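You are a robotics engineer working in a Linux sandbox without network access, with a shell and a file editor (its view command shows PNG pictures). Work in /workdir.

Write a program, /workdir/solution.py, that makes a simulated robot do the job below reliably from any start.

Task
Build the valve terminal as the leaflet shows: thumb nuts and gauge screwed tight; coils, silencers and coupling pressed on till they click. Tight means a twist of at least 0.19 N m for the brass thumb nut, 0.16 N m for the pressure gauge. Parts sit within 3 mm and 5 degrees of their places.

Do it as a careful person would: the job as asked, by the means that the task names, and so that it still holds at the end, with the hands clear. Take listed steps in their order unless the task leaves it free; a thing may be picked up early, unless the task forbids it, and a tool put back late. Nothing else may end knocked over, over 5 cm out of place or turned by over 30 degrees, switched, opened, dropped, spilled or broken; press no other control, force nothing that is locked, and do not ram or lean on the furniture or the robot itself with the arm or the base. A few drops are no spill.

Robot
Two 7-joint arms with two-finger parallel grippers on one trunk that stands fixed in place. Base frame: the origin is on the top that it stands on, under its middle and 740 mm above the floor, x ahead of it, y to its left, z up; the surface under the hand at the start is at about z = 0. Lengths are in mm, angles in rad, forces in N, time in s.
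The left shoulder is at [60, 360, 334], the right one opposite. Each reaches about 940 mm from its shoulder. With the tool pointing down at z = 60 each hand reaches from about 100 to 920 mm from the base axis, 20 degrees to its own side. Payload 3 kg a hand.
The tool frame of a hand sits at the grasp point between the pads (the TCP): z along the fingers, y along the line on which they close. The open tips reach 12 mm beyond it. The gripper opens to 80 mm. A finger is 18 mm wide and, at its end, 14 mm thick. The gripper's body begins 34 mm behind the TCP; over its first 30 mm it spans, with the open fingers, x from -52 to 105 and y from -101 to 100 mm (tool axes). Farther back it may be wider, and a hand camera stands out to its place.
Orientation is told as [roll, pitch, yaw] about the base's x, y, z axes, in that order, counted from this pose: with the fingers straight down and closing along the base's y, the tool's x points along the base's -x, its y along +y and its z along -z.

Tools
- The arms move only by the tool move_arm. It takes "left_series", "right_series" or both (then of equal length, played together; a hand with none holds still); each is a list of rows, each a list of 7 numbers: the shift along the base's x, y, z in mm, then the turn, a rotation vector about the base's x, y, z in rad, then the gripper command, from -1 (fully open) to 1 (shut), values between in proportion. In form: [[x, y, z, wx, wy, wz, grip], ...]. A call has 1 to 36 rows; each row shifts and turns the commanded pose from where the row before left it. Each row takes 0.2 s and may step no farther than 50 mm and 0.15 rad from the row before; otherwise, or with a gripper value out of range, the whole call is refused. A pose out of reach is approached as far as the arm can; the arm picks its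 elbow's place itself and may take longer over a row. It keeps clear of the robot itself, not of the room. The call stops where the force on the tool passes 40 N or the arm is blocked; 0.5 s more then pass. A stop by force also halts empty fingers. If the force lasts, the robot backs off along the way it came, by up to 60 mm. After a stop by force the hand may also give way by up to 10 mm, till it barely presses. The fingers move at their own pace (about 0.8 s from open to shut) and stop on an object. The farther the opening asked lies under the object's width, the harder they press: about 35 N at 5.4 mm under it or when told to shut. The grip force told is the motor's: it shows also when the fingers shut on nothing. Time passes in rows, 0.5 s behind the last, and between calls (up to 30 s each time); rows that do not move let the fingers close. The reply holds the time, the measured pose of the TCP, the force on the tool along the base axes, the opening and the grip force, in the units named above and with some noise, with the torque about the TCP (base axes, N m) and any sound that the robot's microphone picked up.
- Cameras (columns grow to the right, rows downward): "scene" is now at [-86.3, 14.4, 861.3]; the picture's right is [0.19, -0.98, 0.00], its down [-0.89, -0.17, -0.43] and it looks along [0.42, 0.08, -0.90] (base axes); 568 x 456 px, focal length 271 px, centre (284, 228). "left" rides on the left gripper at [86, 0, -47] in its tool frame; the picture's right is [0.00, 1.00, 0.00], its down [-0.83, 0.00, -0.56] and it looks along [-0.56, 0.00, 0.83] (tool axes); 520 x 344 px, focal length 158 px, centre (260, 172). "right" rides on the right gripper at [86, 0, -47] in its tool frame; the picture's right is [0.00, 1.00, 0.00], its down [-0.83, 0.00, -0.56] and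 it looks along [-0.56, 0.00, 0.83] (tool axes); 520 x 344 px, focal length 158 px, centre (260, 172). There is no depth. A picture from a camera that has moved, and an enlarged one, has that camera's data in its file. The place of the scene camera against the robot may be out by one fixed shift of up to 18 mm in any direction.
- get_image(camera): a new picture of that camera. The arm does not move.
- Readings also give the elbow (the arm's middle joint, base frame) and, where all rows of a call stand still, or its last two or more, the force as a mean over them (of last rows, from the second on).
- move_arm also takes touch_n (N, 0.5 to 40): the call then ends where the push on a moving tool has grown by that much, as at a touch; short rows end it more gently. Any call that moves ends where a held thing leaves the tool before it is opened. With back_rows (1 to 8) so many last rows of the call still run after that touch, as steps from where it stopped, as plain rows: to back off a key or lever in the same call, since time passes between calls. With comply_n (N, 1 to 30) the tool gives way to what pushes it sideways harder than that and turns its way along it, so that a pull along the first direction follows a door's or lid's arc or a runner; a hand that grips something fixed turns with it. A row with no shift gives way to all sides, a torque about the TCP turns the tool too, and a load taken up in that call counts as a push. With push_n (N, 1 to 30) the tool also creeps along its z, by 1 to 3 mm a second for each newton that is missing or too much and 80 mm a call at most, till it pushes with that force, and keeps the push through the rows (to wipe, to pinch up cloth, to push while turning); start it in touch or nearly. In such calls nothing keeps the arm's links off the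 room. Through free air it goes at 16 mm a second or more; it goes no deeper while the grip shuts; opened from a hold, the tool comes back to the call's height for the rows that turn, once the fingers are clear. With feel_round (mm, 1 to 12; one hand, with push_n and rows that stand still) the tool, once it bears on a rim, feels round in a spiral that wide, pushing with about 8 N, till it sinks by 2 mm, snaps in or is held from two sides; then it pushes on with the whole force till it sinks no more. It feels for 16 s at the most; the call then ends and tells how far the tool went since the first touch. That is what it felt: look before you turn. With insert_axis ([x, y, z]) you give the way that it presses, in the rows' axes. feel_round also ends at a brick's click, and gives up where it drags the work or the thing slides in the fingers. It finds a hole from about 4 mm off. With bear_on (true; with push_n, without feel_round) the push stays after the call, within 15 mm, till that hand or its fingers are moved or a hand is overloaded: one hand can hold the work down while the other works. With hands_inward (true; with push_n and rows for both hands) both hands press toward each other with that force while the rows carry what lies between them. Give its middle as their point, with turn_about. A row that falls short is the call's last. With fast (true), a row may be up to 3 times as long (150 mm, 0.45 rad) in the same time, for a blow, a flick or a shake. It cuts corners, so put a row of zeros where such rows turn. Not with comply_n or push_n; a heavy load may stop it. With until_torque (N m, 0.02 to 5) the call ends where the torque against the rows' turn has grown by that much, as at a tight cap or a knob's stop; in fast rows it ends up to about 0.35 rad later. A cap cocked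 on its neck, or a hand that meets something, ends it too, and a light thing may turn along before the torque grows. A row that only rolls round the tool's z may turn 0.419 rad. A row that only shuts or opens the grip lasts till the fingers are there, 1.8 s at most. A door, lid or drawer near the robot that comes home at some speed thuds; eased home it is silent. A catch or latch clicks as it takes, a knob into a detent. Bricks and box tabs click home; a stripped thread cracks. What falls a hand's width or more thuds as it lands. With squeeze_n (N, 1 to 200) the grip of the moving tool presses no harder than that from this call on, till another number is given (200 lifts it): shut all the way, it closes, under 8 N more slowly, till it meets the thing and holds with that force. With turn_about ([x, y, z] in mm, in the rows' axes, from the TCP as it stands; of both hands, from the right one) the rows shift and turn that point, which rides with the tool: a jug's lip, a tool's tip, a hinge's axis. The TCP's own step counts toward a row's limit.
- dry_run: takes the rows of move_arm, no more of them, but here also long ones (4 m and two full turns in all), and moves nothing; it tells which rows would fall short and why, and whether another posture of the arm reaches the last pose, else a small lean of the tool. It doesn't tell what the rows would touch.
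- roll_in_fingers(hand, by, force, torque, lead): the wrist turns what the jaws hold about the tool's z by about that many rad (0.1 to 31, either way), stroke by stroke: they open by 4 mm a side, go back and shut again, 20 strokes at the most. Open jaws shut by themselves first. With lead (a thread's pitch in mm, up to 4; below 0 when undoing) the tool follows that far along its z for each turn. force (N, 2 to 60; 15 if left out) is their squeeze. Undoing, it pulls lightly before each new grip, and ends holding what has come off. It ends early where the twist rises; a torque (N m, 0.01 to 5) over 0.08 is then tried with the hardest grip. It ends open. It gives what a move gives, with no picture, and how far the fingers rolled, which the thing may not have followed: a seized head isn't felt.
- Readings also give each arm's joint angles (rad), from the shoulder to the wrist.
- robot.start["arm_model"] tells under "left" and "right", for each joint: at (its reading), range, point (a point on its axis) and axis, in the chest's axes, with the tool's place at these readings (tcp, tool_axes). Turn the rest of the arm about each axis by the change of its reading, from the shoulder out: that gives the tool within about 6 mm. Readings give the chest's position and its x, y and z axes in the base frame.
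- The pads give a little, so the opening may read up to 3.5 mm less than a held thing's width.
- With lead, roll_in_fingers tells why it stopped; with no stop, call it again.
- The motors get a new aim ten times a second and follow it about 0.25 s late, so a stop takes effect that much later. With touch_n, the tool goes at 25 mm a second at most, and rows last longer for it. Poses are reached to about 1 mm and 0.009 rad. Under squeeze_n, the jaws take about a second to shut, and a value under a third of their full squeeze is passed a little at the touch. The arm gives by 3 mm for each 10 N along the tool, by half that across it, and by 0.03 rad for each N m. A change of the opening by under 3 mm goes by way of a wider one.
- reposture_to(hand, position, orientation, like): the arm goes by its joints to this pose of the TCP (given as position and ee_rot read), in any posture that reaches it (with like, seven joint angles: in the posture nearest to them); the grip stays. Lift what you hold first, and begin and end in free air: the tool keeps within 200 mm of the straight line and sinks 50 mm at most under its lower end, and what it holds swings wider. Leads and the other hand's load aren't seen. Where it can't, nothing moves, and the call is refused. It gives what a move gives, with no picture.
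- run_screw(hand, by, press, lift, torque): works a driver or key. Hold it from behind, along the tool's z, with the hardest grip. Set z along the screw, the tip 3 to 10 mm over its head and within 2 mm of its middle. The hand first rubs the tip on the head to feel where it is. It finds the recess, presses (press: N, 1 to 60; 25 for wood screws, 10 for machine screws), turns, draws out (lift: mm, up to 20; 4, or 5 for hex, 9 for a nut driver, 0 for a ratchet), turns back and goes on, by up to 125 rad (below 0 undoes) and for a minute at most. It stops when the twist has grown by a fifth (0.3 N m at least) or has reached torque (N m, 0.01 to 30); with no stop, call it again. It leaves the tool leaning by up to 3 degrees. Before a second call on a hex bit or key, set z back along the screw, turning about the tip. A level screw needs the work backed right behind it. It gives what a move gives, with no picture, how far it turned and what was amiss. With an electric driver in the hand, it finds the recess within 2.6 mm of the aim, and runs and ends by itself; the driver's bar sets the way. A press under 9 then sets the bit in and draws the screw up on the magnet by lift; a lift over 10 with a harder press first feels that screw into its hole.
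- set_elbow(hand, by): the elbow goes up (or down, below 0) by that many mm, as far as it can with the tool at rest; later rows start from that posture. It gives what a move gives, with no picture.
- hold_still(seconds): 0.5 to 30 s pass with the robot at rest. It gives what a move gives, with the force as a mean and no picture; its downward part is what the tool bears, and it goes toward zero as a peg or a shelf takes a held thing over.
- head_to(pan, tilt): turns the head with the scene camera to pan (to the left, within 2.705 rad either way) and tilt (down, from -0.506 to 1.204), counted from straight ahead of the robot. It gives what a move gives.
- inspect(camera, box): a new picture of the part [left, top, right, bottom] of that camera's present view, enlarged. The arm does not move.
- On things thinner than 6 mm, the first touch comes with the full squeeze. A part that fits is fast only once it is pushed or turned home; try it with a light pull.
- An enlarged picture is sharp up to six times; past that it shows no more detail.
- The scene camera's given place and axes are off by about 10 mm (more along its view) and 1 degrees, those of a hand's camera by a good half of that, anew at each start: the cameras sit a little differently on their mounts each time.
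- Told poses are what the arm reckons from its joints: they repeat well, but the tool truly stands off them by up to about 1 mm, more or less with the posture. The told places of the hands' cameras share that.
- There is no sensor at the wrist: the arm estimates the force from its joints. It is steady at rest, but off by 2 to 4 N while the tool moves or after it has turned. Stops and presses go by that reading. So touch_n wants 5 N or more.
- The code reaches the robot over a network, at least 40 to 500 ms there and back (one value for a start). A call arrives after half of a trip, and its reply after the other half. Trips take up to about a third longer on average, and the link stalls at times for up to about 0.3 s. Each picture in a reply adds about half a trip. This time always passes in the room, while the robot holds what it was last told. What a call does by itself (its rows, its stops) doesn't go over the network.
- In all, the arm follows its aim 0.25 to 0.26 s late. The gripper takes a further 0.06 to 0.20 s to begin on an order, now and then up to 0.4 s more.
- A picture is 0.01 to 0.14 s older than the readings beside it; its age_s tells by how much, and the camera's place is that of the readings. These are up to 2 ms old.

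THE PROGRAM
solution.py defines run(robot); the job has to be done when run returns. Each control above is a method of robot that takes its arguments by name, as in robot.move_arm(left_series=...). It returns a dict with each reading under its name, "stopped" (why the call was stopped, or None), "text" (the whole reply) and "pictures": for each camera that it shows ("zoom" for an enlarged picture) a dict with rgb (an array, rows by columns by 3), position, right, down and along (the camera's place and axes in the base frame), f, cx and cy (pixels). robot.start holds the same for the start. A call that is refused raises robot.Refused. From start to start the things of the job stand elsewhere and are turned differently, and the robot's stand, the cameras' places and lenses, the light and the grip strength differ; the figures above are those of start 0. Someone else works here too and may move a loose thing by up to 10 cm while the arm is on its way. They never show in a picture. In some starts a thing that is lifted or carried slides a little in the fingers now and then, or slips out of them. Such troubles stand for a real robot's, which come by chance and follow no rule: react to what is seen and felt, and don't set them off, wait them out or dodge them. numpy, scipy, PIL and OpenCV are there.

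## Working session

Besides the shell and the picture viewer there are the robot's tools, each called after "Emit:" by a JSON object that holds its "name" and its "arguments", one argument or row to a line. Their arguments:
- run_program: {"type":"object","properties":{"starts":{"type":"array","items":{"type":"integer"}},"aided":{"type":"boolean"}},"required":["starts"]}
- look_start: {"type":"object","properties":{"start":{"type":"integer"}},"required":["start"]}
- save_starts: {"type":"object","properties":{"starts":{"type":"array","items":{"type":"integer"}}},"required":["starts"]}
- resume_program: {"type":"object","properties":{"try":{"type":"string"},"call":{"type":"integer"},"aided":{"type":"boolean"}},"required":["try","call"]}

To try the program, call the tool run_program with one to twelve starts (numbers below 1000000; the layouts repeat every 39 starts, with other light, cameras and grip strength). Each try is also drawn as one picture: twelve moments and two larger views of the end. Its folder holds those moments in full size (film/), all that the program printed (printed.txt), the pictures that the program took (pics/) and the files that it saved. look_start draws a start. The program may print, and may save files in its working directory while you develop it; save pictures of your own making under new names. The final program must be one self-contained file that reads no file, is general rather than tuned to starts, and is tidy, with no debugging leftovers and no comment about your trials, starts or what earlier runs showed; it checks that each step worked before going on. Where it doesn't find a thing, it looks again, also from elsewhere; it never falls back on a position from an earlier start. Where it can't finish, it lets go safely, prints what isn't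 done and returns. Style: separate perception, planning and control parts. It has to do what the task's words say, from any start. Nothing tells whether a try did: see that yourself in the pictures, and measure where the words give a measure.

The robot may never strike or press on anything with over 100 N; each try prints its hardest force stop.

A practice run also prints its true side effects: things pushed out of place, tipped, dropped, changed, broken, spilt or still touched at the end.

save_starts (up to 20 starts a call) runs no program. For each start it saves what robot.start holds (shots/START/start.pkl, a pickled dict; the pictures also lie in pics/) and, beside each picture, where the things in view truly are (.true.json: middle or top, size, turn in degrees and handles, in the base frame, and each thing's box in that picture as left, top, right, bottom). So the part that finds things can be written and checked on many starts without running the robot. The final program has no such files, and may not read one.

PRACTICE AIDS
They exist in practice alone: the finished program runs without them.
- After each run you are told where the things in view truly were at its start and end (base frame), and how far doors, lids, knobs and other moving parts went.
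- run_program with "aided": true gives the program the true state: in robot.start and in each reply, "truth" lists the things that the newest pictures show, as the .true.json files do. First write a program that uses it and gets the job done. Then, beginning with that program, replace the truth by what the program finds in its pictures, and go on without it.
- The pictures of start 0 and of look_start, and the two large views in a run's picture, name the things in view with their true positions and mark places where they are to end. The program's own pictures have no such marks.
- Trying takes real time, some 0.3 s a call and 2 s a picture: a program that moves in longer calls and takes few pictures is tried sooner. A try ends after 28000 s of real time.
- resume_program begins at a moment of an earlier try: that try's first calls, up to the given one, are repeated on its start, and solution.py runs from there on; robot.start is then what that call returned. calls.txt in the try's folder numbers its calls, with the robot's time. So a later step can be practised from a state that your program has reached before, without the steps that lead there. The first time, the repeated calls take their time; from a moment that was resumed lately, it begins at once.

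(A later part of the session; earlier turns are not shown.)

```bash
cd /workdir && wc -l src/*.py && cat src/a_geometry.py src/b_things.py
```

```text
   177 src/a_geometry.py
   148 src/b_things.py
   516 src/c_perception.py
   608 src/d_planning.py
   211 src/e_control.py
   404 src/f_job.py
  2064 total
"""Builds the valve terminal as its leaflet shows.

The file goes from geometry and the models of the things, through perception, planning and control, to the job.
Lengths are in mm and angles in rad. A pose is a 4 x 4 matrix, in the robot's base frame unless told otherwise.
"""
import contextlib
import itertools
from collections import namedtuple

import cv2
import numpy as np
from numpy.linalg import inv, norm
from scipy.optimize import least_squares
from scipy.spatial import KDTree
from scipy.spatial.transform import Rotation

# ======================================================================================================================
# Geometry
# ======================================================================================================================

PI = np.pi
CORNERS = np.array(list(itertools.product((-1.0, 1.0), repeat=3)))
PALE, DARK, YELLOW, GREEN, RED, BLUE, ANY = range(7)

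# A box, or a cylinder along z, given by its middle and half sizes.
Solid = namedtuple("Solid", "round middle half colour")


def box(xs, ys, zs, colour=PALE):
    spans = np.array([xs, ys, zs], float)
    return Solid(False, spans.mean(1), np.ptp(spans, axis=1) / 2, colour)


def cylinder(radius, zs, colour=PALE, at=(0, 0)):
    return Solid(True, np.array([*at, np.mean(zs)]), np.array([radius, radius, np.ptp(zs) / 2]), colour)


def bevelled(radius, zs, colour, bevel, at=(0, 0)):
    """The two solids of a cylinder whose upper rim is bevelled."""
    return [cylinder(radius, (zs[0], zs[1] - bevel), colour, at), cylinder(radius - bevel, zs, colour, at)]


def disc(radius, z, colour, at=(0, 0)):
    return cylinder(radius, (z - 0.03, z + 0.03), colour, at)


def pose(position=(0, 0, 0), turn=(0, 0, 0)):
    matrix = np.eye(4)
    matrix[:3, :3] = cv2.Rodrigues(np.array(turn, float))[0]
    matrix[:3, 3] = position
    return matrix


def spin(angle):
    return pose(turn=(0, 0, angle))


def moved(frame, shift=(0, 0, 0), turn=(0, 0, 0), about=None):
    """The frame turned about a point (by default its own origin) and shifted, both in the outer axes."""
    about = frame[:3, 3] if about is None else np.asarray(about, float)
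    return pose(about + shift, turn) @ pose(-about) @ frame


def raised(frame, height):
    return moved(frame, (0, 0, height))


def carried(frame, points):
    return np.asarray(points, float) @ frame[:3, :3].T + frame[:3, 3]


def difference(start, end):
    """The shift and the rotation vector that lead from one pose to another."""
    return end[:3, 3] - start[:3, 3], Rotation.from_matrix(end[:3, :3] @ start[:3, :3].T).as_rotvec()


def between(start, end, step=45.0, swing=0.14):
    """Evenly spaced poses from start (left out) to end."""
    shift, turn = difference(start, end)
    count = int(np.ceil(max(norm(shift) / step, norm(turn) / swing, 1e-6)))
    return [moved(start, shift * k / count, turn * k / count) for k in range(1, count + 1)]


def wrapped(angle):
    return (angle + PI) % (2 * PI) - PI


def bearing(vector):
    return np.arctan2(vector[1], vector[0])


def level(angle):
    return np.array([np.cos(angle), np.sin(angle), 0.0])


def unit(vectors):
    return vectors / np.maximum(norm(vectors, axis=-1, keepdims=True), 1e-9)


def angle_between(a, b):
    return np.arccos(np.clip(np.dot(a, b), -1, 1))


def ramp(values, low, high):
    return np.clip((values - low) / (high - low), 0, 1)


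def cast(solids, eye, targets):
    """Casts rays from the eye through the targets: how far each gets (1 = its target) and which solid it meets."""
    rays = np.ascontiguousarray((targets - eye).T) + 1e-9
    inverse, flat = 1 / rays, rays[0] ** 2 + rays[1] ** 2
    reach, met = np.full(len(targets), np.inf), np.full(len(targets), -1)
    for index, solid in enumerate(solids):
        offset = solid.middle - eye
        middles = offset[:, None] * inverse
        halves = solid.half[:, None] * np.abs(inverse)
        if solid.round:
            middles[:2] = (offset[0] * rays[0] + offset[1] * rays[1]) / flat
            room = middles[0] ** 2 - (offset[:2] @ offset[:2] - solid.half[0] ** 2) / flat
            halves[:2] = np.sign(room) * np.sqrt(np.abs(room))
        enter = (middles - halves).max(0)
        hit = (enter < (middles + halves).min(0)) & (enter < reach) & (enter > 0)
        reach[hit], met[hit] = enter[hit], index
    return reach, met


def gaps(solids, points):
    """The distance of each point from the nearest of the solids; below zero inside of one."""
    points = np.ascontiguousarray(points.T)
    least = np.full(points.shape[1], np.inf)
    for solid in solids:
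        offset = np.abs(points - solid.middle[:, None])
        if solid.round:
            offset = np.stack([np.hypot(offset[0], offset[1]), offset[2]])
        offset -= solid.half[-len(offset):, None]
        least = np.minimum(least, norm(np.maximum(offset, 0), axis=0) + np.minimum(offset.max(0), 0))
    return least


def surface(solid, spacing):
    """Points spread over the surface of a solid."""
    axes = [np.linspace(-1, 1, 2 * int(np.ceil(half / spacing)) + 1) for half in solid.half]
    points = np.stack(np.meshgrid(*axes), -1).reshape(-1, 3)
    points = points[np.abs(points).max(1) == 1]
    if solid.round:
        points[:, :2] = unit(points[:, :2]) * np.abs(points[:, :2]).max(1, keepdims=True)
    return solid.middle + points * solid.half


def outline(solid, eye):
    """Points along the edges and the contour of a solid as the eye sees it, and the way that the lines run there."""
    points, ways = [], []

    def line(start, axis):
        count = int(min(solid.half[axis], 24))
        way = np.tile(np.eye(3)[axis], (count, 1))
        points.append(start + way * solid.half[axis] * np.linspace(-1, 1, count + 2)[1:-1, None])
        ways.append(way)

    sides = [(-half, half) if half > 0.1 else (0,) for half in solid.half]
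    if solid.round:
        radius, toward = solid.half[0], eye - solid.middle
        angles = np.linspace(0, 2 * PI, int(max(14, PI * radius)), endpoint=False)
        ring = np.stack([np.cos(angles), np.sin(angles), 0 * angles], 1)
        for z in sides[2]:
            points.append(radius * ring + (0, 0, z))
            ways.append(np.cross((0, 0, 1), ring))
        if norm(toward[:2]) > radius:
            for sign in (-1, 1):
                line(radius * level(bearing(toward) + sign * np.arccos(radius / norm(toward[:2]))), 2)
    else:
        for axis in range(3):
            for start in itertools.product(*[(0,) if k == axis else sides[k] for k in range(3)]):
                line(np.array(start), axis)
    return solid.middle + np.vstack(points), np.vstack(ways)


# ======================================================================================================================
# The things of the job
# ======================================================================================================================

class Kind:
    """A sort of thing. Its origin is the middle of its underside, and its length lies along x.

    period: the least turn about z after which it looks the same; 0 if it is round.
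    rests:  the ways in which it can lie on a level surface, as rotation vectors; the first is the usual one.
    """

    def __init__(self, name, solids, period, rests=((0, 0, 0),), spacing=5.0):
        self.name, self.solids, self.period = name, solids, period
        self.colours = np.array([solid.colour for solid in solids] + [ANY])
        self.points = np.vstack([surface(solid, spacing) for solid in solids if solid.half.min() > 0.1])
        low, high = self.points.min(0), self.points.max(0)
        self.middle, self.size = (low + high) / 2, high - low
        self.corners = self.middle + CORNERS * self.size / 2
        turns = [pose(turn=turn) for turn in rests]
        self.rests = [raised(turn, -carried(turn, self.points)[:, 2].min()) for turn in turns]


class Part(Kind):
    """A sort of part, and how it is handled.

    widths:   its width between the pads, for each of its axes along which they may close.
    zone:     the stretch of its height on which the pads hold.
    holds:    places of the grasp point (off its middle, over its underside) in a grasp from above, the best first.
    entry:    how far above its seat it meets the pins, studs or port that it goes on.
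    clicks:   whether it is pressed on till it clicks.
    thread:   how far it is screwed down; 0 if it has no thread.
    """

    def __init__(self, name, solids, period, rests, widths, zone, holds, entry, clicks=False, thread=0):
        super().__init__(name, solids, period, ((0, 0, 0), *rests))
        self.widths, self.zone, self.holds = widths, zone, holds
        self.entry, self.clicks, self.thread = entry, clicks, thread


class Thing:
    """A thing of some kind at some pose; match tells how well it agreed with a picture, from 0 to 1."""

    def __init__(self, kind, frame, match=1.0):
        self.kind, self.pose, self.match = kind, frame, match
        self.middle = carried(frame, kind.middle)

    def points(self):
        return carried(self.pose, self.kind.points)

    def tilt(self):
        return angle_between(self.pose[:3, 2], (0, 0, 1))


LYING, ON_LEFT, ON_RIGHT, UPSIDE_DOWN = (0, PI / 2, 0), (PI / 2, 0, 0), (-PI / 2, 0, 0), (0, PI, 0)

PLATE = Part("seal plate",
             [box((-28, 28), (-12, 12), (0, 4), GREEN)]
             + [disc(radius, 4, ANY, (x, 0)) for x, radius in ((-17, 4), (-8, 2.5), (0, 2.5), (8, 2.5), (17, 4))],
             PI, (), widths={0: 56, 1: 24}, zone=(0, 4), holds=((0, 9.5), (0, 13.2)), entry=12)
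VALVE = Part("solenoid valve",
             [box((-28, 28), (-12, 12), (0, 28)), box((-28.03, -27.97), (-9, 9), (5, 23), DARK)]
             + [box((-23, 23), (y - 0.03, y + 0.03), (6.7, 22.5), BLUE) for y in (-12, 12)]
             + [box((-14, 14), (y - 0.06, y + 0.06), (9.6, 19.5), ANY) for y in (-12, 12)]
             + bevelled(4.3, (28, 51), YELLOW, 1.3, (14, 0)),
             2 * PI, (ON_LEFT, ON_RIGHT), widths={0: 56, 1: 24}, zone=(0, 28), holds=((0, 22), (0, 30)), entry=8)
BLOCK = Part("blanking block",
             [box((-28, 28), (-12, 12), (0, 28), RED)] + [disc(4, 0, ANY, (x, 0)) for x in (-17, 17)],
             PI, (ON_LEFT, UPSIDE_DOWN), widths={0: 56, 1: 24}, zone=(0, 28), holds=((0, 22), (0, 30)), entry=8)
BAR = Part("clamp bar",
           [box((-120, 120), (-8, 8), (0, 8), BLUE)] + [disc(4, 8, ANY, (x, 0)) for x in (-108, 108)],
           PI, (), widths={1: 16}, zone=(0, 8), holds=[(x, 13.5) for x in (28, 60, -28, 95, -60, -95)], entry=20)
NUT = Part("thumb nut",
           [cylinder(7, (0, 5), YELLOW), *bevelled(12.35, (5, 15), YELLOW, 0.6), disc(3.2, 15, ANY), disc(3.2, 0, ANY)],
           0, (UPSIDE_DOWN, LYING), widths={1: 24.5}, zone=(5, 15), holds=((0, 15.5),), entry=12, thread=6)
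COIL = Part("valve coil",
            bevelled(12.3, (0, 22), DARK, 0.8) + bevelled(8, (22, 26.3), YELLOW, 0.7),
            0, (LYING, UPSIDE_DOWN), widths={1: 24.6}, zone=(0, 22), holds=((0, 18), (0, 23)), entry=23, clicks=True)
GAUGE = Part("pressure gauge",
             [cylinder(4.7, (0, 18), YELLOW), *bevelled(18, (18, 33), DARK, 1), disc(16, 33, PALE)],
             0, ((0, 0.93, 0), LYING, UPSIDE_DOWN), widths={1: 36}, zone=(18, 33), holds=((0, 36),), entry=6, thread=2)
COUPLING = Part("hose coupling",
                [cylinder(4.7, (0, 12)), cylinder(8.5, (12, 28), DARK), cylinder(7, (28, 31.5), BLUE),
                 cylinder(8.5, (31.5, 34), BLUE), disc(4, 34, ANY)],
                0, (LYING, UPSIDE_DOWN), widths={1: 17}, zone=(12, 34), holds=((0, 28), (0, 33)), entry=12, clicks=True)
SILENCER = Part("silencer",
                [cylinder(4.7, (0, 12), DARK), cylinder(9, (12, 17), DARK), *bevelled(8, (17, 45), PALE, 1)],
                0, (LYING,), widths={1: 16}, zone=(21, 45), holds=((0, 41),), entry=12, clicks=True)
PARTS = (PLATE, VALVE, BLOCK, BAR, NUT, COIL, GAUGE, COUPLING, SILENCER)

WORK_AREA = box((-400, 380), (-560, 555), (0, 60))  # in the manifold's frame
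STATIONS, STUDS, PORTS, MANIFOLD_TOP, RAIL_TOP = (66, 22, -22, -66), (108, -108), (90, 30, -30, -90), 28, 10
MANIFOLD = Kind("manifold",
                [box((-92, 36), (-124, 124), (0, 28))]
                + [box((x - 9, x + 9), (-140, 140), (0, 5)) for x in (-78, 20)]
                + [cylinder(3, (28, 40), at=(x, y)) for x in (-17, 17) for y in STATIONS]
                + [cylinder(3, (28, 80), at=(-16, y)) for y in STUDS]
                + [disc(3, 28, DARK, (x, y)) for x in (-8, 0, 8) for y in STATIONS]
                + [disc(6, 28, ANY, (-68, y)) for y in PORTS], 2 * PI, spacing=7)

# Things that are not part of the terminal: they are told from the parts and kept clear of.
HOLDER = Kind("holder", [box((-100, 100), (-18, 18), (0, 15), DARK)], PI, spacing=7)
CAP = Kind("cylinder cap", [cylinder(20, (0, 14), BLUE), disc(5, 14, ANY)], 0)
RAIL = Kind("rail under a plate", [box((-14, 14), (-38, 38), (0, RAIL_TOP))], PI)
SURROUNDINGS = Kind("wall and boards of the neighbouring benches",
                    [box((420, 421), (-900, 900), (0, 600)), box((170, 420), (545, 1100), (0, 275)),
                     box((170, 420), (-1200, -650), (0, 275))], 2 * PI, spacing=20)
UNSEEN = Kind("whatever may stand on the benches", [box((250, 900), (-1200, 1200), (0, 280))], 2 * PI, spacing=20)
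CLUTTER = Kind("unknown thing", [cylinder(9, (0, 25), ANY)], 0)
LEAFLET = Kind("leaflet",
               [box((0, 297), (-212, 212), (-25, 0), ANY), box((50, 59.5), (-154.5, -51.5), (-0.03, 0.03), BLUE)]
               + [box(xs, ys, (-0.03, 0.03), RED) for xs, ys in (((59.5, 78.5), (-121.5, -108.5)),
                                                                 ((66, 73), (79, 89)), ((51, 60), (83, 95)))]
               + [disc(6.7, 0, YELLOW, (54.5, y)) for y in (-45, -161)]
               + [disc(4.6, 0, YELLOW, at) for at in ((60, 55), (81.5, 141), (70.5, -68), (70.5, -91), (70.5, -138.5))],
               2 * PI, ((0, -1.082, 0),), spacing=14)

# The leaflet's steps in their order: each part and its seat in the manifold's frame.
Step = namedtuple("Step", "part seat")
STEPS = ([Step(PLATE, pose((0, y, 28))) for y in STATIONS]
         + [Step(part, pose((0, y, 32))) for part, y in zip((VALVE, VALVE, BLOCK, VALVE), STATIONS)]
         + [Step(BAR, pose((-16, 0, 60), (0, 0, PI / 2)))]
         + [Step(NUT, pose((-16, y, 68))) for y in STUDS]
         + [Step(COIL, pose((14, STATIONS[k], 60))) for k in (0, 1, 3)]
         + [Step(GAUGE, pose((-68, PORTS[2], 22))), Step(COUPLING, pose((-68, PORTS[1], 16)))]
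         + [Step(SILENCER, pose((-68, PORTS[k], 16))) for k in (0, 3)])
TIGHT = {NUT: 0.19, GAUGE: 0.16}
THREAD_PITCH = 1.0

# The gripper in its tool frame.
TIP = 12.0
HAND_BODY = [box((-23, 23), (-101, 101), (-100, -34)), box((-52, 0), (-16, 16), (-100, -45)),
             box((0, 105), (-17, 17), (-90, -62)), box((68, 98), (-17, 17), (-70, -43)),
             cylinder(48, (-260, -100))]


def fingers(opening):
    inner = opening / 2
    return [box((-width, width), (side * inner, side * (inner + thickness)), zs)
            for side in (-1, 1) for width, thickness, zs in ((9, 14, (-8, TIP)), (10, 20, (-20, -8)),
                                                             (11, 27, (-36, -20)))]



def finger_corners(opening):
    return np.vstack([solid.middle + CORNERS * solid.half for solid in fingers(opening)])


OPEN_FINGERS = finger_corners(80)
```

```bash
cd /workdir && cat src/c_perception.py
```

```text
# ======================================================================================================================
# Perception
# ======================================================================================================================

def colour_shares(colours):
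    """How much each colour (1 = the table's grey) is pale, dark, yellow, green, red and blue, along a new first axis."""
    hsv = cv2.cvtColor(colours.reshape(-1, 1, 3).astype(np.float32), cv2.COLOR_RGB2HSV)
    hue, saturation, value = hsv.reshape(-1, 3).T
    vivid = ramp(saturation, 0.25, 0.42) * ramp(saturation * value, 0.07, 0.15)
    dark = (1 - vivid) * (1 - ramp(value, 0.38, 0.6))
    hues = [vivid * ((hue - low) % 360 < width) for low, width in ((22, 58), (80, 100), (290, 92), (180, 110))]
    return np.stack([1 - vivid - dark, dark, *hues]).reshape(6, *colours.shape[:-1])


def camera_pose(picture):
    """Where a picture says that it was taken from: x to its right, y down, z along the view."""
    frame = pose(picture["position"])
    axes = np.array([picture["right"], picture["down"], picture["along"]], float).T
    frame[:3, :3] = Rotation.from_matrix(axes).as_matrix()
    return frame


class View:
    """A picture with its camera. Screens, (solids, pose) each, are the parts of the robot that stand in the way."""

    def __init__(self, picture, correction, screens):
        self.told = camera_pose(picture)
        self.pose = self.told @ correction
        self.focal, self.centre = picture["f"], np.array([picture["cx"], picture["cy"]]) - 0.5
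        rgb = cv2.GaussianBlur(np.asarray(picture["rgb"], np.float32), (0, 0), 0.6)
        coarse = rgb[2::4, 2::4]
        pixels = np.indices(coarse.shape[:2])[::-1].reshape(2, -1).T * 4 + 2
        targets = carried(self.pose, np.c_[pixels - self.centre, np.full(len(pixels), self.focal)])
        free = np.ones(len(pixels), bool)
        for solids, frame in screens:
            free &= cast(solids, carried(inv(frame), self.pose[:3, 3]), carried(inv(frame), targets))[1] < 0
        free = cv2.erode(free.reshape(coarse.shape[:2]).astype(np.uint8), np.ones((3, 3), np.uint8))
        grey = (free > 0) & (coarse.min(2) > 0.72 * coarse.max(2)) & (coarse.min(2) > 45)
        table = np.median(coarse[grey], axis=0) if grey.sum() > 50 else np.full(3, 150, np.float32)
        self.layers = np.dstack([rgb / table, cv2.resize(free, rgb.shape[1::-1], interpolation=cv2.INTER_NEAREST)])

    def sample(self, points):
        """The colours at a grid of points in the room, and whether the picture shows each."""
        local = carried(inv(self.pose), points)
        pixels = self.centre + self.focal * local[..., :2] / np.maximum(local[..., 2:], 1e-3)
        values = cv2.remap(self.layers, np.clip(pixels, -9, 9999).astype(np.float32), None, cv2.INTER_LINEAR)
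        return values[..., :3], values[..., 3] > 0.99


# Edges of a model that were looked for in a picture: the points (in the model's frame), the normals of the planes
# through the eye in which the picture has them, their weights (0 where none was found), and a pixel's size there.
Edges = namedtuple("Edges", "points normals weights grain")


def expected_edges(kind, eye, grain):
    """The points of a model at which the eye should see a change of colour, the way along and the way across the
    edge at each, and the colours on both sides."""
    lines = [outline(solid, eye) for solid in kind.solids]
    points, ways = (np.vstack(column) for column in zip(*lines))
    on_box = np.concatenate([np.full(len(line[0]), not solid.round) for solid, line in zip(kind.solids, lines)])
    across = unit(np.cross(points - eye, ways))
    offsets = np.array([-2 * grain, -0.08, 0, 0.08, 2 * grain])
    reach, met = cast(kind.solids, eye, (points + offsets[:, None, None] * across).reshape(-1, 3))
    reach, met = reach.reshape(5, -1), met.reshape(5, -1)
    colours = kind.colours[met]
    keep = ((1 - reach[2]) * norm(points - eye, axis=1) < 0.4) & (colours[0] == colours[1]) & (colours[3] == colours[4])
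    keep &= (colours[1] != colours[3]) | on_box
    return points[keep], ways[keep], across[keep], colours[1, keep], colours[3, keep]


def hidden(points, eye, things):
    """Which of the points lie behind one of the things."""
    behind = np.zeros(len(points), bool)
    for thing in things:
        back = inv(thing.pose)
        behind |= cast(thing.kind.solids, carried(back, eye), carried(back, points))[0] < 0.99
    return behind


def find_edges(view, kind, frame, reach, others=()):
    """Looks for the edges of a model within some reach of where its pose puts them. Other things may hide some."""
    eye = carried(inv(frame), view.pose[:3, 3])
    grain = max(carried(inv(view.pose) @ frame, kind.middle)[2], 40) / view.focal
    points, ways, across, before, behind = expected_edges(kind, eye, min(grain, 0.6))
    step = max(0.7 * grain, reach / 14)
    count = int(max(reach / step, 3)) + 5
    offsets = np.arange(-count, count + 1) * step
    lines = points[:, None] + offsets[:, None] * across[:, None]
    samples = [view.sample(carried(frame, lines + aside * ways[:, None])) for aside in (-0.4, 0, 0.4)]
    colours, shown = np.mean([sample[0] for sample in samples], 0), samples[1][1]
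    if kind is MANIFOLD:  # its metal glares, and so do the dots on it
        colours /= np.maximum(colours.max((1, 2), keepdims=True), 1)

    def likeness(wanted, other):
        shares = np.concatenate([colour_shares(colours), np.ones((1, *shown.shape))])
        rows = np.arange(len(points))
        unlike = np.where(((wanted == ANY) & (other != PALE))[:, None], 1 - 0.6 * shares[other, rows], 1)
        return shares[wanted, rows] * unlike * shown

    slope = norm(colours[:, 5:-1] + colours[:, 4:-2] - colours[:, 2:-4] - colours[:, 1:-5], axis=2) / 2
    left, middle, right = slope[:, :-2], slope[:, 1:-1], slope[:, 2:]
    contrast = middle / (colours[:, 4:-4].max(2) + 0.2)
    fitting = likeness(before, behind)[:, 1:-7] * likeness(behind, before)[:, 7:-1]
    merit = fitting * np.sqrt(np.minimum(contrast, 1)) * (1 - 0.5 * np.abs(offsets[4:-4]) / offsets[-5])
    merit *= (middle >= left) & (middle > right) & (contrast > 0.07) & (fitting > 0.15)
    best = (np.arange(len(points)), merit.argmax(1))
    peak = (left[best] - right[best]) / np.minimum(2 * (left[best] - 2 * middle[best] + right[best]), -1e-6)
    found = points + (offsets[4:-4][best[1]] + np.clip(peak, -0.5, 0.5) * step)[:, None] * across
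    faint = (before == behind) | (np.isin(before, (PALE, ANY)) & np.isin(behind, (PALE, ANY)))
    weights = (merit[best] > 0) * np.where(faint, 0.4, 1.0)
    keep = shown[:, count - 3:count + 4].all(1) & ~hidden(carried(frame, points), view.pose[:3, 3], others)
    return Edges(points[keep], unit(np.cross(found - eye, ways))[keep] @ frame[:3, :3].T, weights[keep], grain)


def fit_pose(views, thing, leeway, others=(), axes=np.eye(3), reach=4.0):
    """Refines the pose of a thing until its edges lie on those of the pictures.

    leeway: how far it may be off, as three shifts and three turns along the given axes.
    """
    kind, frame, leeway = thing.kind, thing.pose, np.array(leeway, float)
    change = np.zeros(6)
    for search in (reach, reach, reach / 2, 1.2, 0.8):
        edges = [find_edges(view, kind, frame, search, others) for view in views]
        points, normals, weights = (np.concatenate([each[k] for each in edges]) for k in range(3))
        if np.count_nonzero(weights) < 10:
            return Thing(kind, thing.pose, 0.0)
        eyes = np.concatenate([each.normals @ view.pose[:3, 3] for each, view in zip(edges, views)])
        tolerance = max(0.35, max(each.grain for each in edges))
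        for scale in np.geomspace(max(search, tolerance), max(search / 4, 0.6 * tolerance), 5):
            placed = carried(frame, points)
            misses = np.sum(normals * placed, 1) - eyes
            slopes = np.c_[normals @ axes, np.cross(placed - carried(frame, kind.middle), normals) @ axes]
            trust = weights / (1 + (misses / scale) ** 2) ** 2 / tolerance ** 2
            change -= np.linalg.solve(slopes.T * trust @ slopes + np.diag(leeway ** -2),
                                      slopes.T * trust @ misses + change / leeway ** 2)
            frame = moved(thing.pose, axes @ change[:3], axes @ change[3:], thing.middle)
    return Thing(kind, frame, np.mean((weights > 0) * (1 - ramp(np.abs(misses), tolerance, 2 * tolerance))))


def best_first(scored):
    return sorted(scored, key=lambda each: -each[0])


# A patch of one colour in a Ground: its middle cell, the bearing of its length, its area and all its cells.
Seed = namedtuple("Seed", "colour cell way area cells")


class Ground:
    """Pictures from one place, laid flat on a level plane as a map of colours in which things are recognised."""

    CELL = 1.25
    HALO, RIM = 6, 12  # the layers of merit behind those of the six colours
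    NUDGES = np.array(list(itertools.product(range(-3, 4), repeat=2)))

    def __init__(self, views, low, high, height=0.0):
        self.eye, self.low, self.height = views[0].pose[:3, 3], np.array(low[:2], float), height
        self.shape = tuple(np.ceil((np.array(high[:2]) - self.low) / self.CELL).astype(int))
        colours, self.shown = np.ones((*self.shape, 3), np.float32), np.zeros(self.shape, bool)
        rims = np.zeros(self.shape, np.float32)
        points = self.point(np.moveaxis(np.indices(self.shape), 0, -1))
        for view in views:
            tile, shown = view.sample(points)
            bright = np.log(tile.max(2) + 0.2)
            slope = np.hypot(cv2.Sobel(bright, -1, 1, 0), cv2.Sobel(bright, -1, 0, 1))
            colours[shown], rims[shown] = tile[shown], (slope * ~self.widened(~shown, 3))[shown]
            self.shown |= shown
        self.shares, self.brightness = colour_shares(colours), np.log(colours.max(2) + 0.2)
        self.merit = np.concatenate([1.6 * self.shares - 0.6, -0.8 * self.shares,
                                     [cv2.blur(ramp(rims, 0.1, 0.5), (2, 2)) * 0.6 - 0.2]]) * self.shown
        self.merit[PALE] = 0.7 * (self.shares[PALE] - 1) * self.shown
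        self.open = self.shown.copy()

    def point(self, cells):
        cells = np.asarray(cells)
        return np.concatenate([self.low + cells * self.CELL, np.full((*cells.shape[:-1], 1), self.height)], -1)

    def along_sight(self, points, z):
        """Where the lines of sight through the points cross a height."""
        rays = points - self.eye
        return self.eye + rays * (z - self.eye[2]) / np.minimum(rays[..., 2:], -1)

    def widened(self, mask, by):
        size = 2 * round(by / self.CELL) + 1
        return cv2.dilate(mask.astype(np.uint8), cv2.getStructuringElement(cv2.MORPH_ELLIPSE, (size, size))) > 0

    def render(self, thing):
        """The cells around a thing, the solid that each shows (-1 for none), and the height at which it does."""
        corners = (self.along_sight(carried(thing.pose, thing.kind.corners), self.height)[:, :2] - self.low) / self.CELL
        low = np.clip(corners.min(0) - 4, 0, np.array(self.shape) - 1).astype(int)
        high = np.clip(corners.max(0) + 5, low + 1, self.shape).astype(int)
        cells = np.moveaxis(np.indices(high - low), 0, -1) + low
        back = inv(thing.pose)
        reach, met = cast(thing.kind.solids, carried(back, self.eye), carried(back, self.point(cells).reshape(-1, 3)))
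        return cells, met.reshape(high - low), (self.eye[2] + reach * (self.height - self.eye[2])).reshape(high - low)

    def shows(self, points):
        """Which of the points lie in what the pictures show."""
        cells = np.round((self.along_sight(points, self.height)[:, :2] - self.low) / self.CELL).astype(int)
        inside = np.clip(cells, 0, np.array(self.shape) - 1)
        return self.shown[tuple(inside.T)] & (cells == inside).all(1)

    def explain(self, thing, margin=2.5):
        """Marks what a known thing covers, so that nothing else is recognised in it but on the manifold's metal."""
        cells, met, _ = self.render(thing)
        covered = (met >= 0) & ((thing.kind is not MANIFOLD) | (thing.kind.colours[met] != PALE))
        rows, columns = cells[self.widened(covered, margin)].T
        self.open[rows, columns] = False
        self.merit[:, rows, columns] = 0

    def score(self, thing, seed=None):
        """Slides a thing to where it covers its own colours best, beginning with its patch of the seed's colour on
        the seed. Gives the area that it explains there, and the thing."""
        cells, met, heights = self.render(thing)
        colours, body = thing.kind.colours[met], met >= 0
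        vivid = (colours != PALE) & (colours != ANY)
        anchor = vivid if seed is None else colours == seed.colour
        if anchor.sum() < 6 or (seed and anchor.sum() > 5 * seed.area):
            return 0.0, Thing(thing.kind, thing.pose, 0.0)
        outside = ~self.widened(body, 1.3)
        masks = [(colour, colours == colour) for colour in set(thing.kind.colours) - {PALE, ANY}]
        masks += [(self.HALO + colour, self.widened(mask, 3.8) & outside) for colour, mask in masks]
        masks += [(PALE, (colours == PALE) & ~self.widened(vivid, 1.3)),
                  (self.RIM, (colours != ANY) & self.widened(~body, 1.3))]
        spots = np.vstack([cells[mask] for _, mask in masks])
        layers = np.concatenate([np.full(mask.sum(), layer) for layer, mask in masks])
        shift = np.round(seed.cell - cells[anchor].mean(0)).astype(int) if seed else np.zeros(2, int)
        for _ in range(25):
            inside = ((spots + shift >= 3) & (spots + shift < np.array(self.shape) - 3)).all(1)
            places = (spots[inside] + shift) @ (self.shape[1], 1)
            totals = self.merit.take(layers[inside] * self.shown.size + places
                                     + (self.NUDGES @ (self.shape[1], 1))[:, None]).sum(1)
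            nudge = self.NUDGES[np.argmax(totals - 0.05 * norm(self.NUDGES, axis=1))]
            shift = shift + nudge
            if np.abs(nudge).max() < 3 or totals.max() < 0:
                break
        visible = self.open.take(places[(layers[inside] > PALE) & (layers[inside] < self.HALO)]).sum()
        nearness = (self.eye[2] - heights[vivid].mean()) / (self.eye[2] - self.height)
        frame = moved(thing.pose, (*(shift * self.CELL * nearness), 0))
        return totals.max(), Thing(thing.kind, frame, totals.max() / (max(visible, 0.5 * vivid.sum()) + 20))

    def polish(self, thing, swing):
        """The best score of a thing over ever finer turns about the vertical."""
        best = self.score(thing)
        while swing * thing.kind.size.max() > 2:
            tries = [moved(best[1].pose, turn=(0, 0, turn), about=best[1].middle) for turn in (-swing, swing)]
            best = best_first([best] + [self.score(Thing(thing.kind, frame)) for frame in tries])[0]
            swing /= 2
        return best

    def seeds(self, colour):
        """The patches of a colour that nothing explains yet, the largest first. Long thin yellow ones are tape."""
        mask = (self.shares[colour] > 0.5) & self.open
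        masks = [~self.widened(~self.widened(mask, 2.5), 2.5)]
        if colour == YELLOW:
            thick = self.widened(~self.widened(~(mask | self.holes(mask)), 6.3), 6.3)
            masks = [thick, mask & ~self.widened(thick, 1.3)]
        seeds = []
        for thin, mask in enumerate(masks):
            count, labels, stats, _ = cv2.connectedComponentsWithStats(mask.astype(np.uint8))
            for label, (left, top, width, height, area) in zip(range(1, count), stats[1:]):
                if area >= 12 and not (thin and max(width, height) * self.CELL > 60):
                    cells = np.argwhere(labels[top:top + height, left:left + width] == label) + (top, left)
                    way = bearing(np.linalg.eigh(np.cov(cells.T))[1][:, 1])
                    seeds.append(Seed(colour, cells.mean(0), way, area, cells))
        return sorted(seeds, key=lambda seed: -seed.area)

    def holes(self, mask):
        _, labels, stats, _ = cv2.connectedComponentsWithStats((~mask).astype(np.uint8), connectivity=4)
        return stats[labels, cv2.CC_STAT_AREA] * self.CELL ** 2 < 200

    def readings(self, seed, kinds, floors):
        """What a patch may be: for each kind and way of resting, the score and the thing; the best first."""
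        readings = []
        for kind in kinds:
            if seed.colour not in kind.colours:
                continue
            heights = floors(kind, self.along_sight(self.point(seed.cell), 20))
            for order, (floor, rest) in enumerate(itertools.product(heights, kind.rests)):
                period = kind.period if abs(rest[2, 2]) > 0.99 else 2 * PI
                spot = self.along_sight(self.point(seed.cell), floor + kind.middle[2])
                tries = [self.score(Thing(kind, pose((*spot[:2], floor), (0, 0, seed.way + yaw)) @ rest), seed)
                         for yaw in np.arange(0, max(period - 0.1, 0.1), PI / 6)]
                tries = [self.polish(thing, PI / 12 if period else 0)
                         for _, thing in best_first(tries)[:1 if order else 3] if thing.match > 0.2 * bool(order)]
                readings += [(area * (0.9 if order else 1.0), thing) for area, thing in best_first(tries)[:1]]
        return best_first(readings)

    def recognise(self, kinds, floors):
        """Goes through the coloured patches and gives, for each thing found, its likely readings."""
        found, strange = [], []
        for colour in (GREEN, RED, YELLOW, BLUE, DARK):
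            for seed in self.seeds(colour)[:25]:
                if self.open[tuple(seed.cells.T)].mean() < 0.4:
                    continue
                readings = [each for each in self.readings(seed, kinds, floors) if each[1].match > 0.42]
                if readings:
                    found.append([thing for area, thing in readings if area > 0.7 * readings[0][0]])
                    self.explain(readings[0][1])
                elif colour != YELLOW:
                    strange.append(seed)
        for seed in strange:
            shadow = seed.colour == DARK and np.median(self.brightness[tuple(seed.cells.T)]) > np.log(0.47)
            if seed.area > 60 and self.open[tuple(seed.cells.T)].mean() > 0.6 and not shadow:
                found.append([Thing(CLUTTER, pose((*self.along_sight(self.point(seed.cell), 10)[:2], 0)), 0.0)])
        return found


def find_manifold(views, low, high, yaws):
    """Finds the manifold by the dark dots of its stations and its ports. None if it does not show.

    A camera that is off in height makes it look larger or smaller; it is then told as nearer or farther.
    """
    ground = Ground(views, low, high, MANIFOLD_TOP)
    darker = cv2.GaussianBlur(ground.brightness, (0, 0), 5.0) - cv2.GaussianBlur(ground.brightness, (0, 0), 1.6)
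    coloured = cv2.GaussianBlur(ground.shares[YELLOW:].sum(0), (0, 0), 4.0)
    dots, busy = np.clip(darker / 0.15, -1, 1) * ground.shown - 3 * coloured, ramp(np.abs(darker), 0.02, 0.15)
    spots = np.array([solid.middle for solid in MANIFOLD.solids if solid.colour != PALE])
    best = Thing(MANIFOLD, pose(), 0.0)
    steps = int(25 / (ground.eye[2] - MANIFOLD_TOP) / 0.025)
    for yaw, scale in itertools.product(yaws, 1 + 0.025 * np.arange(-steps, steps + 1)):
        total = np.zeros(ground.shape, np.float32)
        for layer, places in ((dots, spots), (-busy, spots + (0, 20, 0))):
            for row, column in carried(spin(yaw), places)[:, :2] * scale / ground.CELL:
                total += np.roll(layer, (-round(row), -round(column)), (0, 1))
        if total.max() / len(spots) > best.match:
            middle = ground.point(np.unravel_index(total.argmax(), ground.shape))
            middle = ground.eye + (middle - ground.eye) / scale - (0, 0, MANIFOLD_TOP)
            best = Thing(MANIFOLD, pose(middle, (0, 0, yaw)), total.max() / len(spots))
    return best if best.match > 0.35 else None


def find_leaflet(ground, manifold):
    """Finds the leaflet behind the manifold by the coloured parts in its pictures. None if it does not show."""
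    tries = []
    for seed in ground.seeds(BLUE):
        spot = ground.along_sight(ground.point(seed.cell), 48)
        if carried(inv(manifold), spot)[0] > 140 and seed.area > 200:
            for yaw in (-0.08, 0, 0.08):
                turn = spin(bearing(manifold[:3, 0]) + yaw)
                frame = pose((*spot[:2], 0)) @ turn @ pose((-25, 100, 0)) @ raised(LEAFLET.rests[0], -11.7)
                tries.append(ground.score(Thing(LEAFLET, frame), seed))
    thing = ground.polish(best_first(tries)[0][1], 0.04)[1] if tries else None
    return thing if thing and thing.match > 0.35 else None


def usual_leaflet(manifold):
    """A leaflet that stands close behind the manifold, to keep clear of as long as the true one has not been seen."""
    return Thing(LEAFLET, manifold @ pose((175, 25, -11.7)) @ LEAFLET.rests[0])


def calibrate(views, sightings, manifold, manifold_leeway):
    """Fits the camera's place on its mount, and the manifold's pose, to the dots in some views of it.

    It starts from rough sightings, (view, pose) each. Gives the correction to the told pose of the camera, the
    manifold's pose, and in how many views' worth of dots the edges then agree with the pictures.
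    """
    leeway = np.array([10, 10, 10, 0.015, 0.015, 0.015, manifold_leeway, manifold_leeway, manifold_leeway / 200])
    dots = np.array([solid.middle for solid in MANIFOLD.solids if solid.colour == DARK])

    def unpack(values):
        return pose(values[:3], values[3:6]), moved(manifold, (*values[6:8], 0), (0, 0, values[8]))

    def misses(values, matches):
        correction, frame = unpack(values)
        return np.concatenate([np.sum(normals * carried(inv(view.told @ correction) @ frame, points), 1) / grain
                               for view, points, normals, grain in matches] + [values / leeway / 2])

    def rough_match(view, sighting):
        sights = carried(inv(view.told) @ sighting, dots)
        return view, np.tile(dots, (2, 1)), np.vstack([unit(np.cross(sights, way)) for way in np.eye(3)[:2]]), 4.0

    def edge_match(view, frame, reach):
        edges = find_edges(view, MANIFOLD, frame, reach)
        keep = edges.weights == 1
        return view, edges.points[keep], edges.normals[keep] @ view.pose[:3, :3], edges.grain

    values, matches = np.zeros(9), [rough_match(*each) for each in sightings]
    for reach in (3.0, 2.0, 1.0, 1.0):
        values = least_squares(misses, values, x_scale=leeway, loss="soft_l1", args=(matches,)).x
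        correction, frame = unpack(values)
        for view in views:
            view.pose = view.told @ correction
        matches = [edge_match(view, frame, reach) for view in views]
    agreeing = np.sum(np.abs(misses(values, matches)[:-9]) < 1)
    return correction, frame, agreeing / (14 * len(dots))


def calibrate_closely(views, sightings, manifold):
    """The correction and the manifold's pose from close views, of which some may be sighted wrongly, or None."""
    tries = [(2.2, None)]
    for count in range(len(sightings), 1, -1):
        for some in itertools.combinations(sightings, count):
            if tries[-1][0] < max(0.85 * len(views), 2.5):
                *result, agreeing = calibrate(views, some, manifold, 30)
                tries.append((agreeing, result))
    return best_first(tries)[0][1]


ON_LEVEL = (5, 5, 0.1, 0.002, 0.002, 0.2)  # the leeway of a thing that rests on a known level


def best_fit(views, readings, others):
    """Of some readings of a thing, the one whose edges agree best with the views, refined."""
    fits = [fit_pose(views, reading, ON_LEVEL, others) for reading in readings[:5]]
    return best_first([(fit.match + 0.7 * reading.match + 0.08 * (fit.tilt() < 0.3), fit)
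                       for fit, reading in zip(fits, readings)])[0][1]


def fit_load(views, tool, load):
    """Where a held thing sits in the tool's frame, given where it was last known to."""
    expected = Thing(load.kind, tool @ load.pose)
    firm = fit_pose(views, expected, (0.12, 0.12, 0.04, 0.001, 0.002, 0.004), axes=tool[:3, :3], reach=1.5)
    tries = [(firm.match + 0.12, firm)]
    for along, deeper in ((0, 0), (0, 6), (-5, 3), (5, 3)) if firm.match < 0.75 else ():
        guess = Thing(load.kind, moved(expected.pose, tool[:3, :3] @ (along, 0, deeper)))
        slid = fit_pose(views, guess, (0.5, 0.12, 0.8, 0.001, 0.012, 0.004), axes=tool[:3, :3], reach=5.0)
        tries.append((slid.match, slid))
    best = best_first(tries)[0][1]
    return Thing(load.kind, inv(tool) @ best.pose, best.match)


def fit_seated(views, thing, others):
    """A part as the views show it on its seat, or above it on its thread. None if they do not show it there."""
    part = thing.kind
    leeway = (0.4, 0.4, 3 if part.thread else 0.4, 0.005, 0.005, 0.02)
    fits = [fit_pose(views, Thing(part, raised(thing.pose, height)), leeway, others, reach=3.0)
            for height in range(0, part.thread + 1, 3)]
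    best = max(fits, key=lambda fit: fit.match)
    shift = best.pose[:3, 3] - thing.pose[:3, 3]
    return best if best.match > 0.45 and norm(shift[:2]) < 2.5 and shift[2] < part.thread + 2 else None


class Bench:
    """What is known of the bench: the manifold, the parts seated on it, and all that lies or stands round it."""

    def __init__(self, frames):
        self.frames = frames  # the manifold's pose as each arm has measured it, the nearer arm's first
        self.frame = next(iter(frames.values()))
        self.fixed, self.keep_out = [Thing(MANIFOLD, self.frame)], [Thing(SURROUNDINGS, self.frame)]
        self.seated, self.loose = [], []
        area = surface(WORK_AREA, 25)
        self.spots = carried(self.frame, area[area[:, 2] == 0])
        self.seen = np.zeros(len(self.spots), bool)

    def things(self):
        return self.fixed + self.keep_out + self.seated + self.loose

    def seat(self, step, side):
        return self.frames[side] @ step.seat

    def on_seat(self, step):
        seat = self.frame @ step.seat
        return next((thing for thing in self.seated
                     if thing.kind is step.part and norm(thing.pose[:2, 3] - seat[:2, 3]) < 8), None)

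    def built(self):
        return self.fixed + self.seated

    def in_view(self, ground, points):
        return ground.shows(points) & ~hidden(points, ground.eye, self.built())

    def has_room_for(self, thing):
        return gaps([WORK_AREA], carried(inv(self.frame), [thing.middle * (1, 1, 0)]))[0] <= 0 and all(
            gaps(other.kind.solids, carried(inv(other.pose), [thing.middle]))[0] > 0 for other in self.built())

    def take_stock(self, views, points, close=False):
        """Renews what is known round the points. In close views each part is checked and measured by its edges.

        Gives the things that were found there. One that was clearly seen before is kept in mind if it is missed once.
        """
        ground = Ground(views, points.min(0), points.max(0))
        for thing in self.built():
            ground.explain(thing, 8 if thing.kind is LEAFLET else 3.5)

        def shown(thing):
            return self.in_view(ground, thing.points()[::5]).mean()

        found = []
        for readings in ground.recognise((*PARTS, HOLDER, CAP), self.floors):
            thing = readings[0]
            if close and thing.kind in PARTS:
                thing = best_fit(views, readings, self.built())
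                if thing.match < 0.5:
                    continue
            if shown(thing) > 0.6 and self.has_room_for(thing):
                found.append(thing)
        kept = []
        for thing in self.loose:
            missed = shown(thing) > 0.9
            thing.match -= 0.5 * missed
            if thing.match >= 0 and not any(norm(other.middle - thing.middle) < 20 for other in found
                                            if other.kind is thing.kind or (missed and other.match > thing.match)):
                kept.append(thing)
        self.loose = found + kept
        self.seen |= self.in_view(ground, self.spots) & self.in_view(ground, self.spots + (0, 0, 40))
        for thing in found:
            rail = Thing(RAIL, moved(self.frame, (thing.middle - self.frame[:3, 3]) * (1, 1, 0)))
            if thing.kind is PLATE and abs(thing.pose[2, 3] - RAIL_TOP) < 1 and all(
                    norm(rail.middle - other.middle) > 15 for other in self.keep_out):
                self.keep_out.append(rail)
        return found

    def floors(self, kind, point):
        """The heights at which a thing near a point may rest: on some level, or loosely on its seat."""
        floors = [RAIL_TOP, 0] if kind is PLATE else [0]
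        for thing in self.fixed[:1] + [thing for thing in self.seated if thing.kind.period]:
            body = thing.kind.solids[0]
            top = carried(thing.pose, body.middle + body.half)[2]
            if gaps([body], carried(inv(thing.pose), [(*point[:2], top)]))[0] < 15 + top / 2:
                floors.append(round(top))
        for step in STEPS:
            if step.part is kind and norm((self.frame @ step.seat)[:2, 3] - point[:2]) < 45 and not self.on_seat(step):
                floors.append(step.seat[2, 3] + kind.thread + 5 * kind.clicks)
        return list(dict.fromkeys(floors))
```

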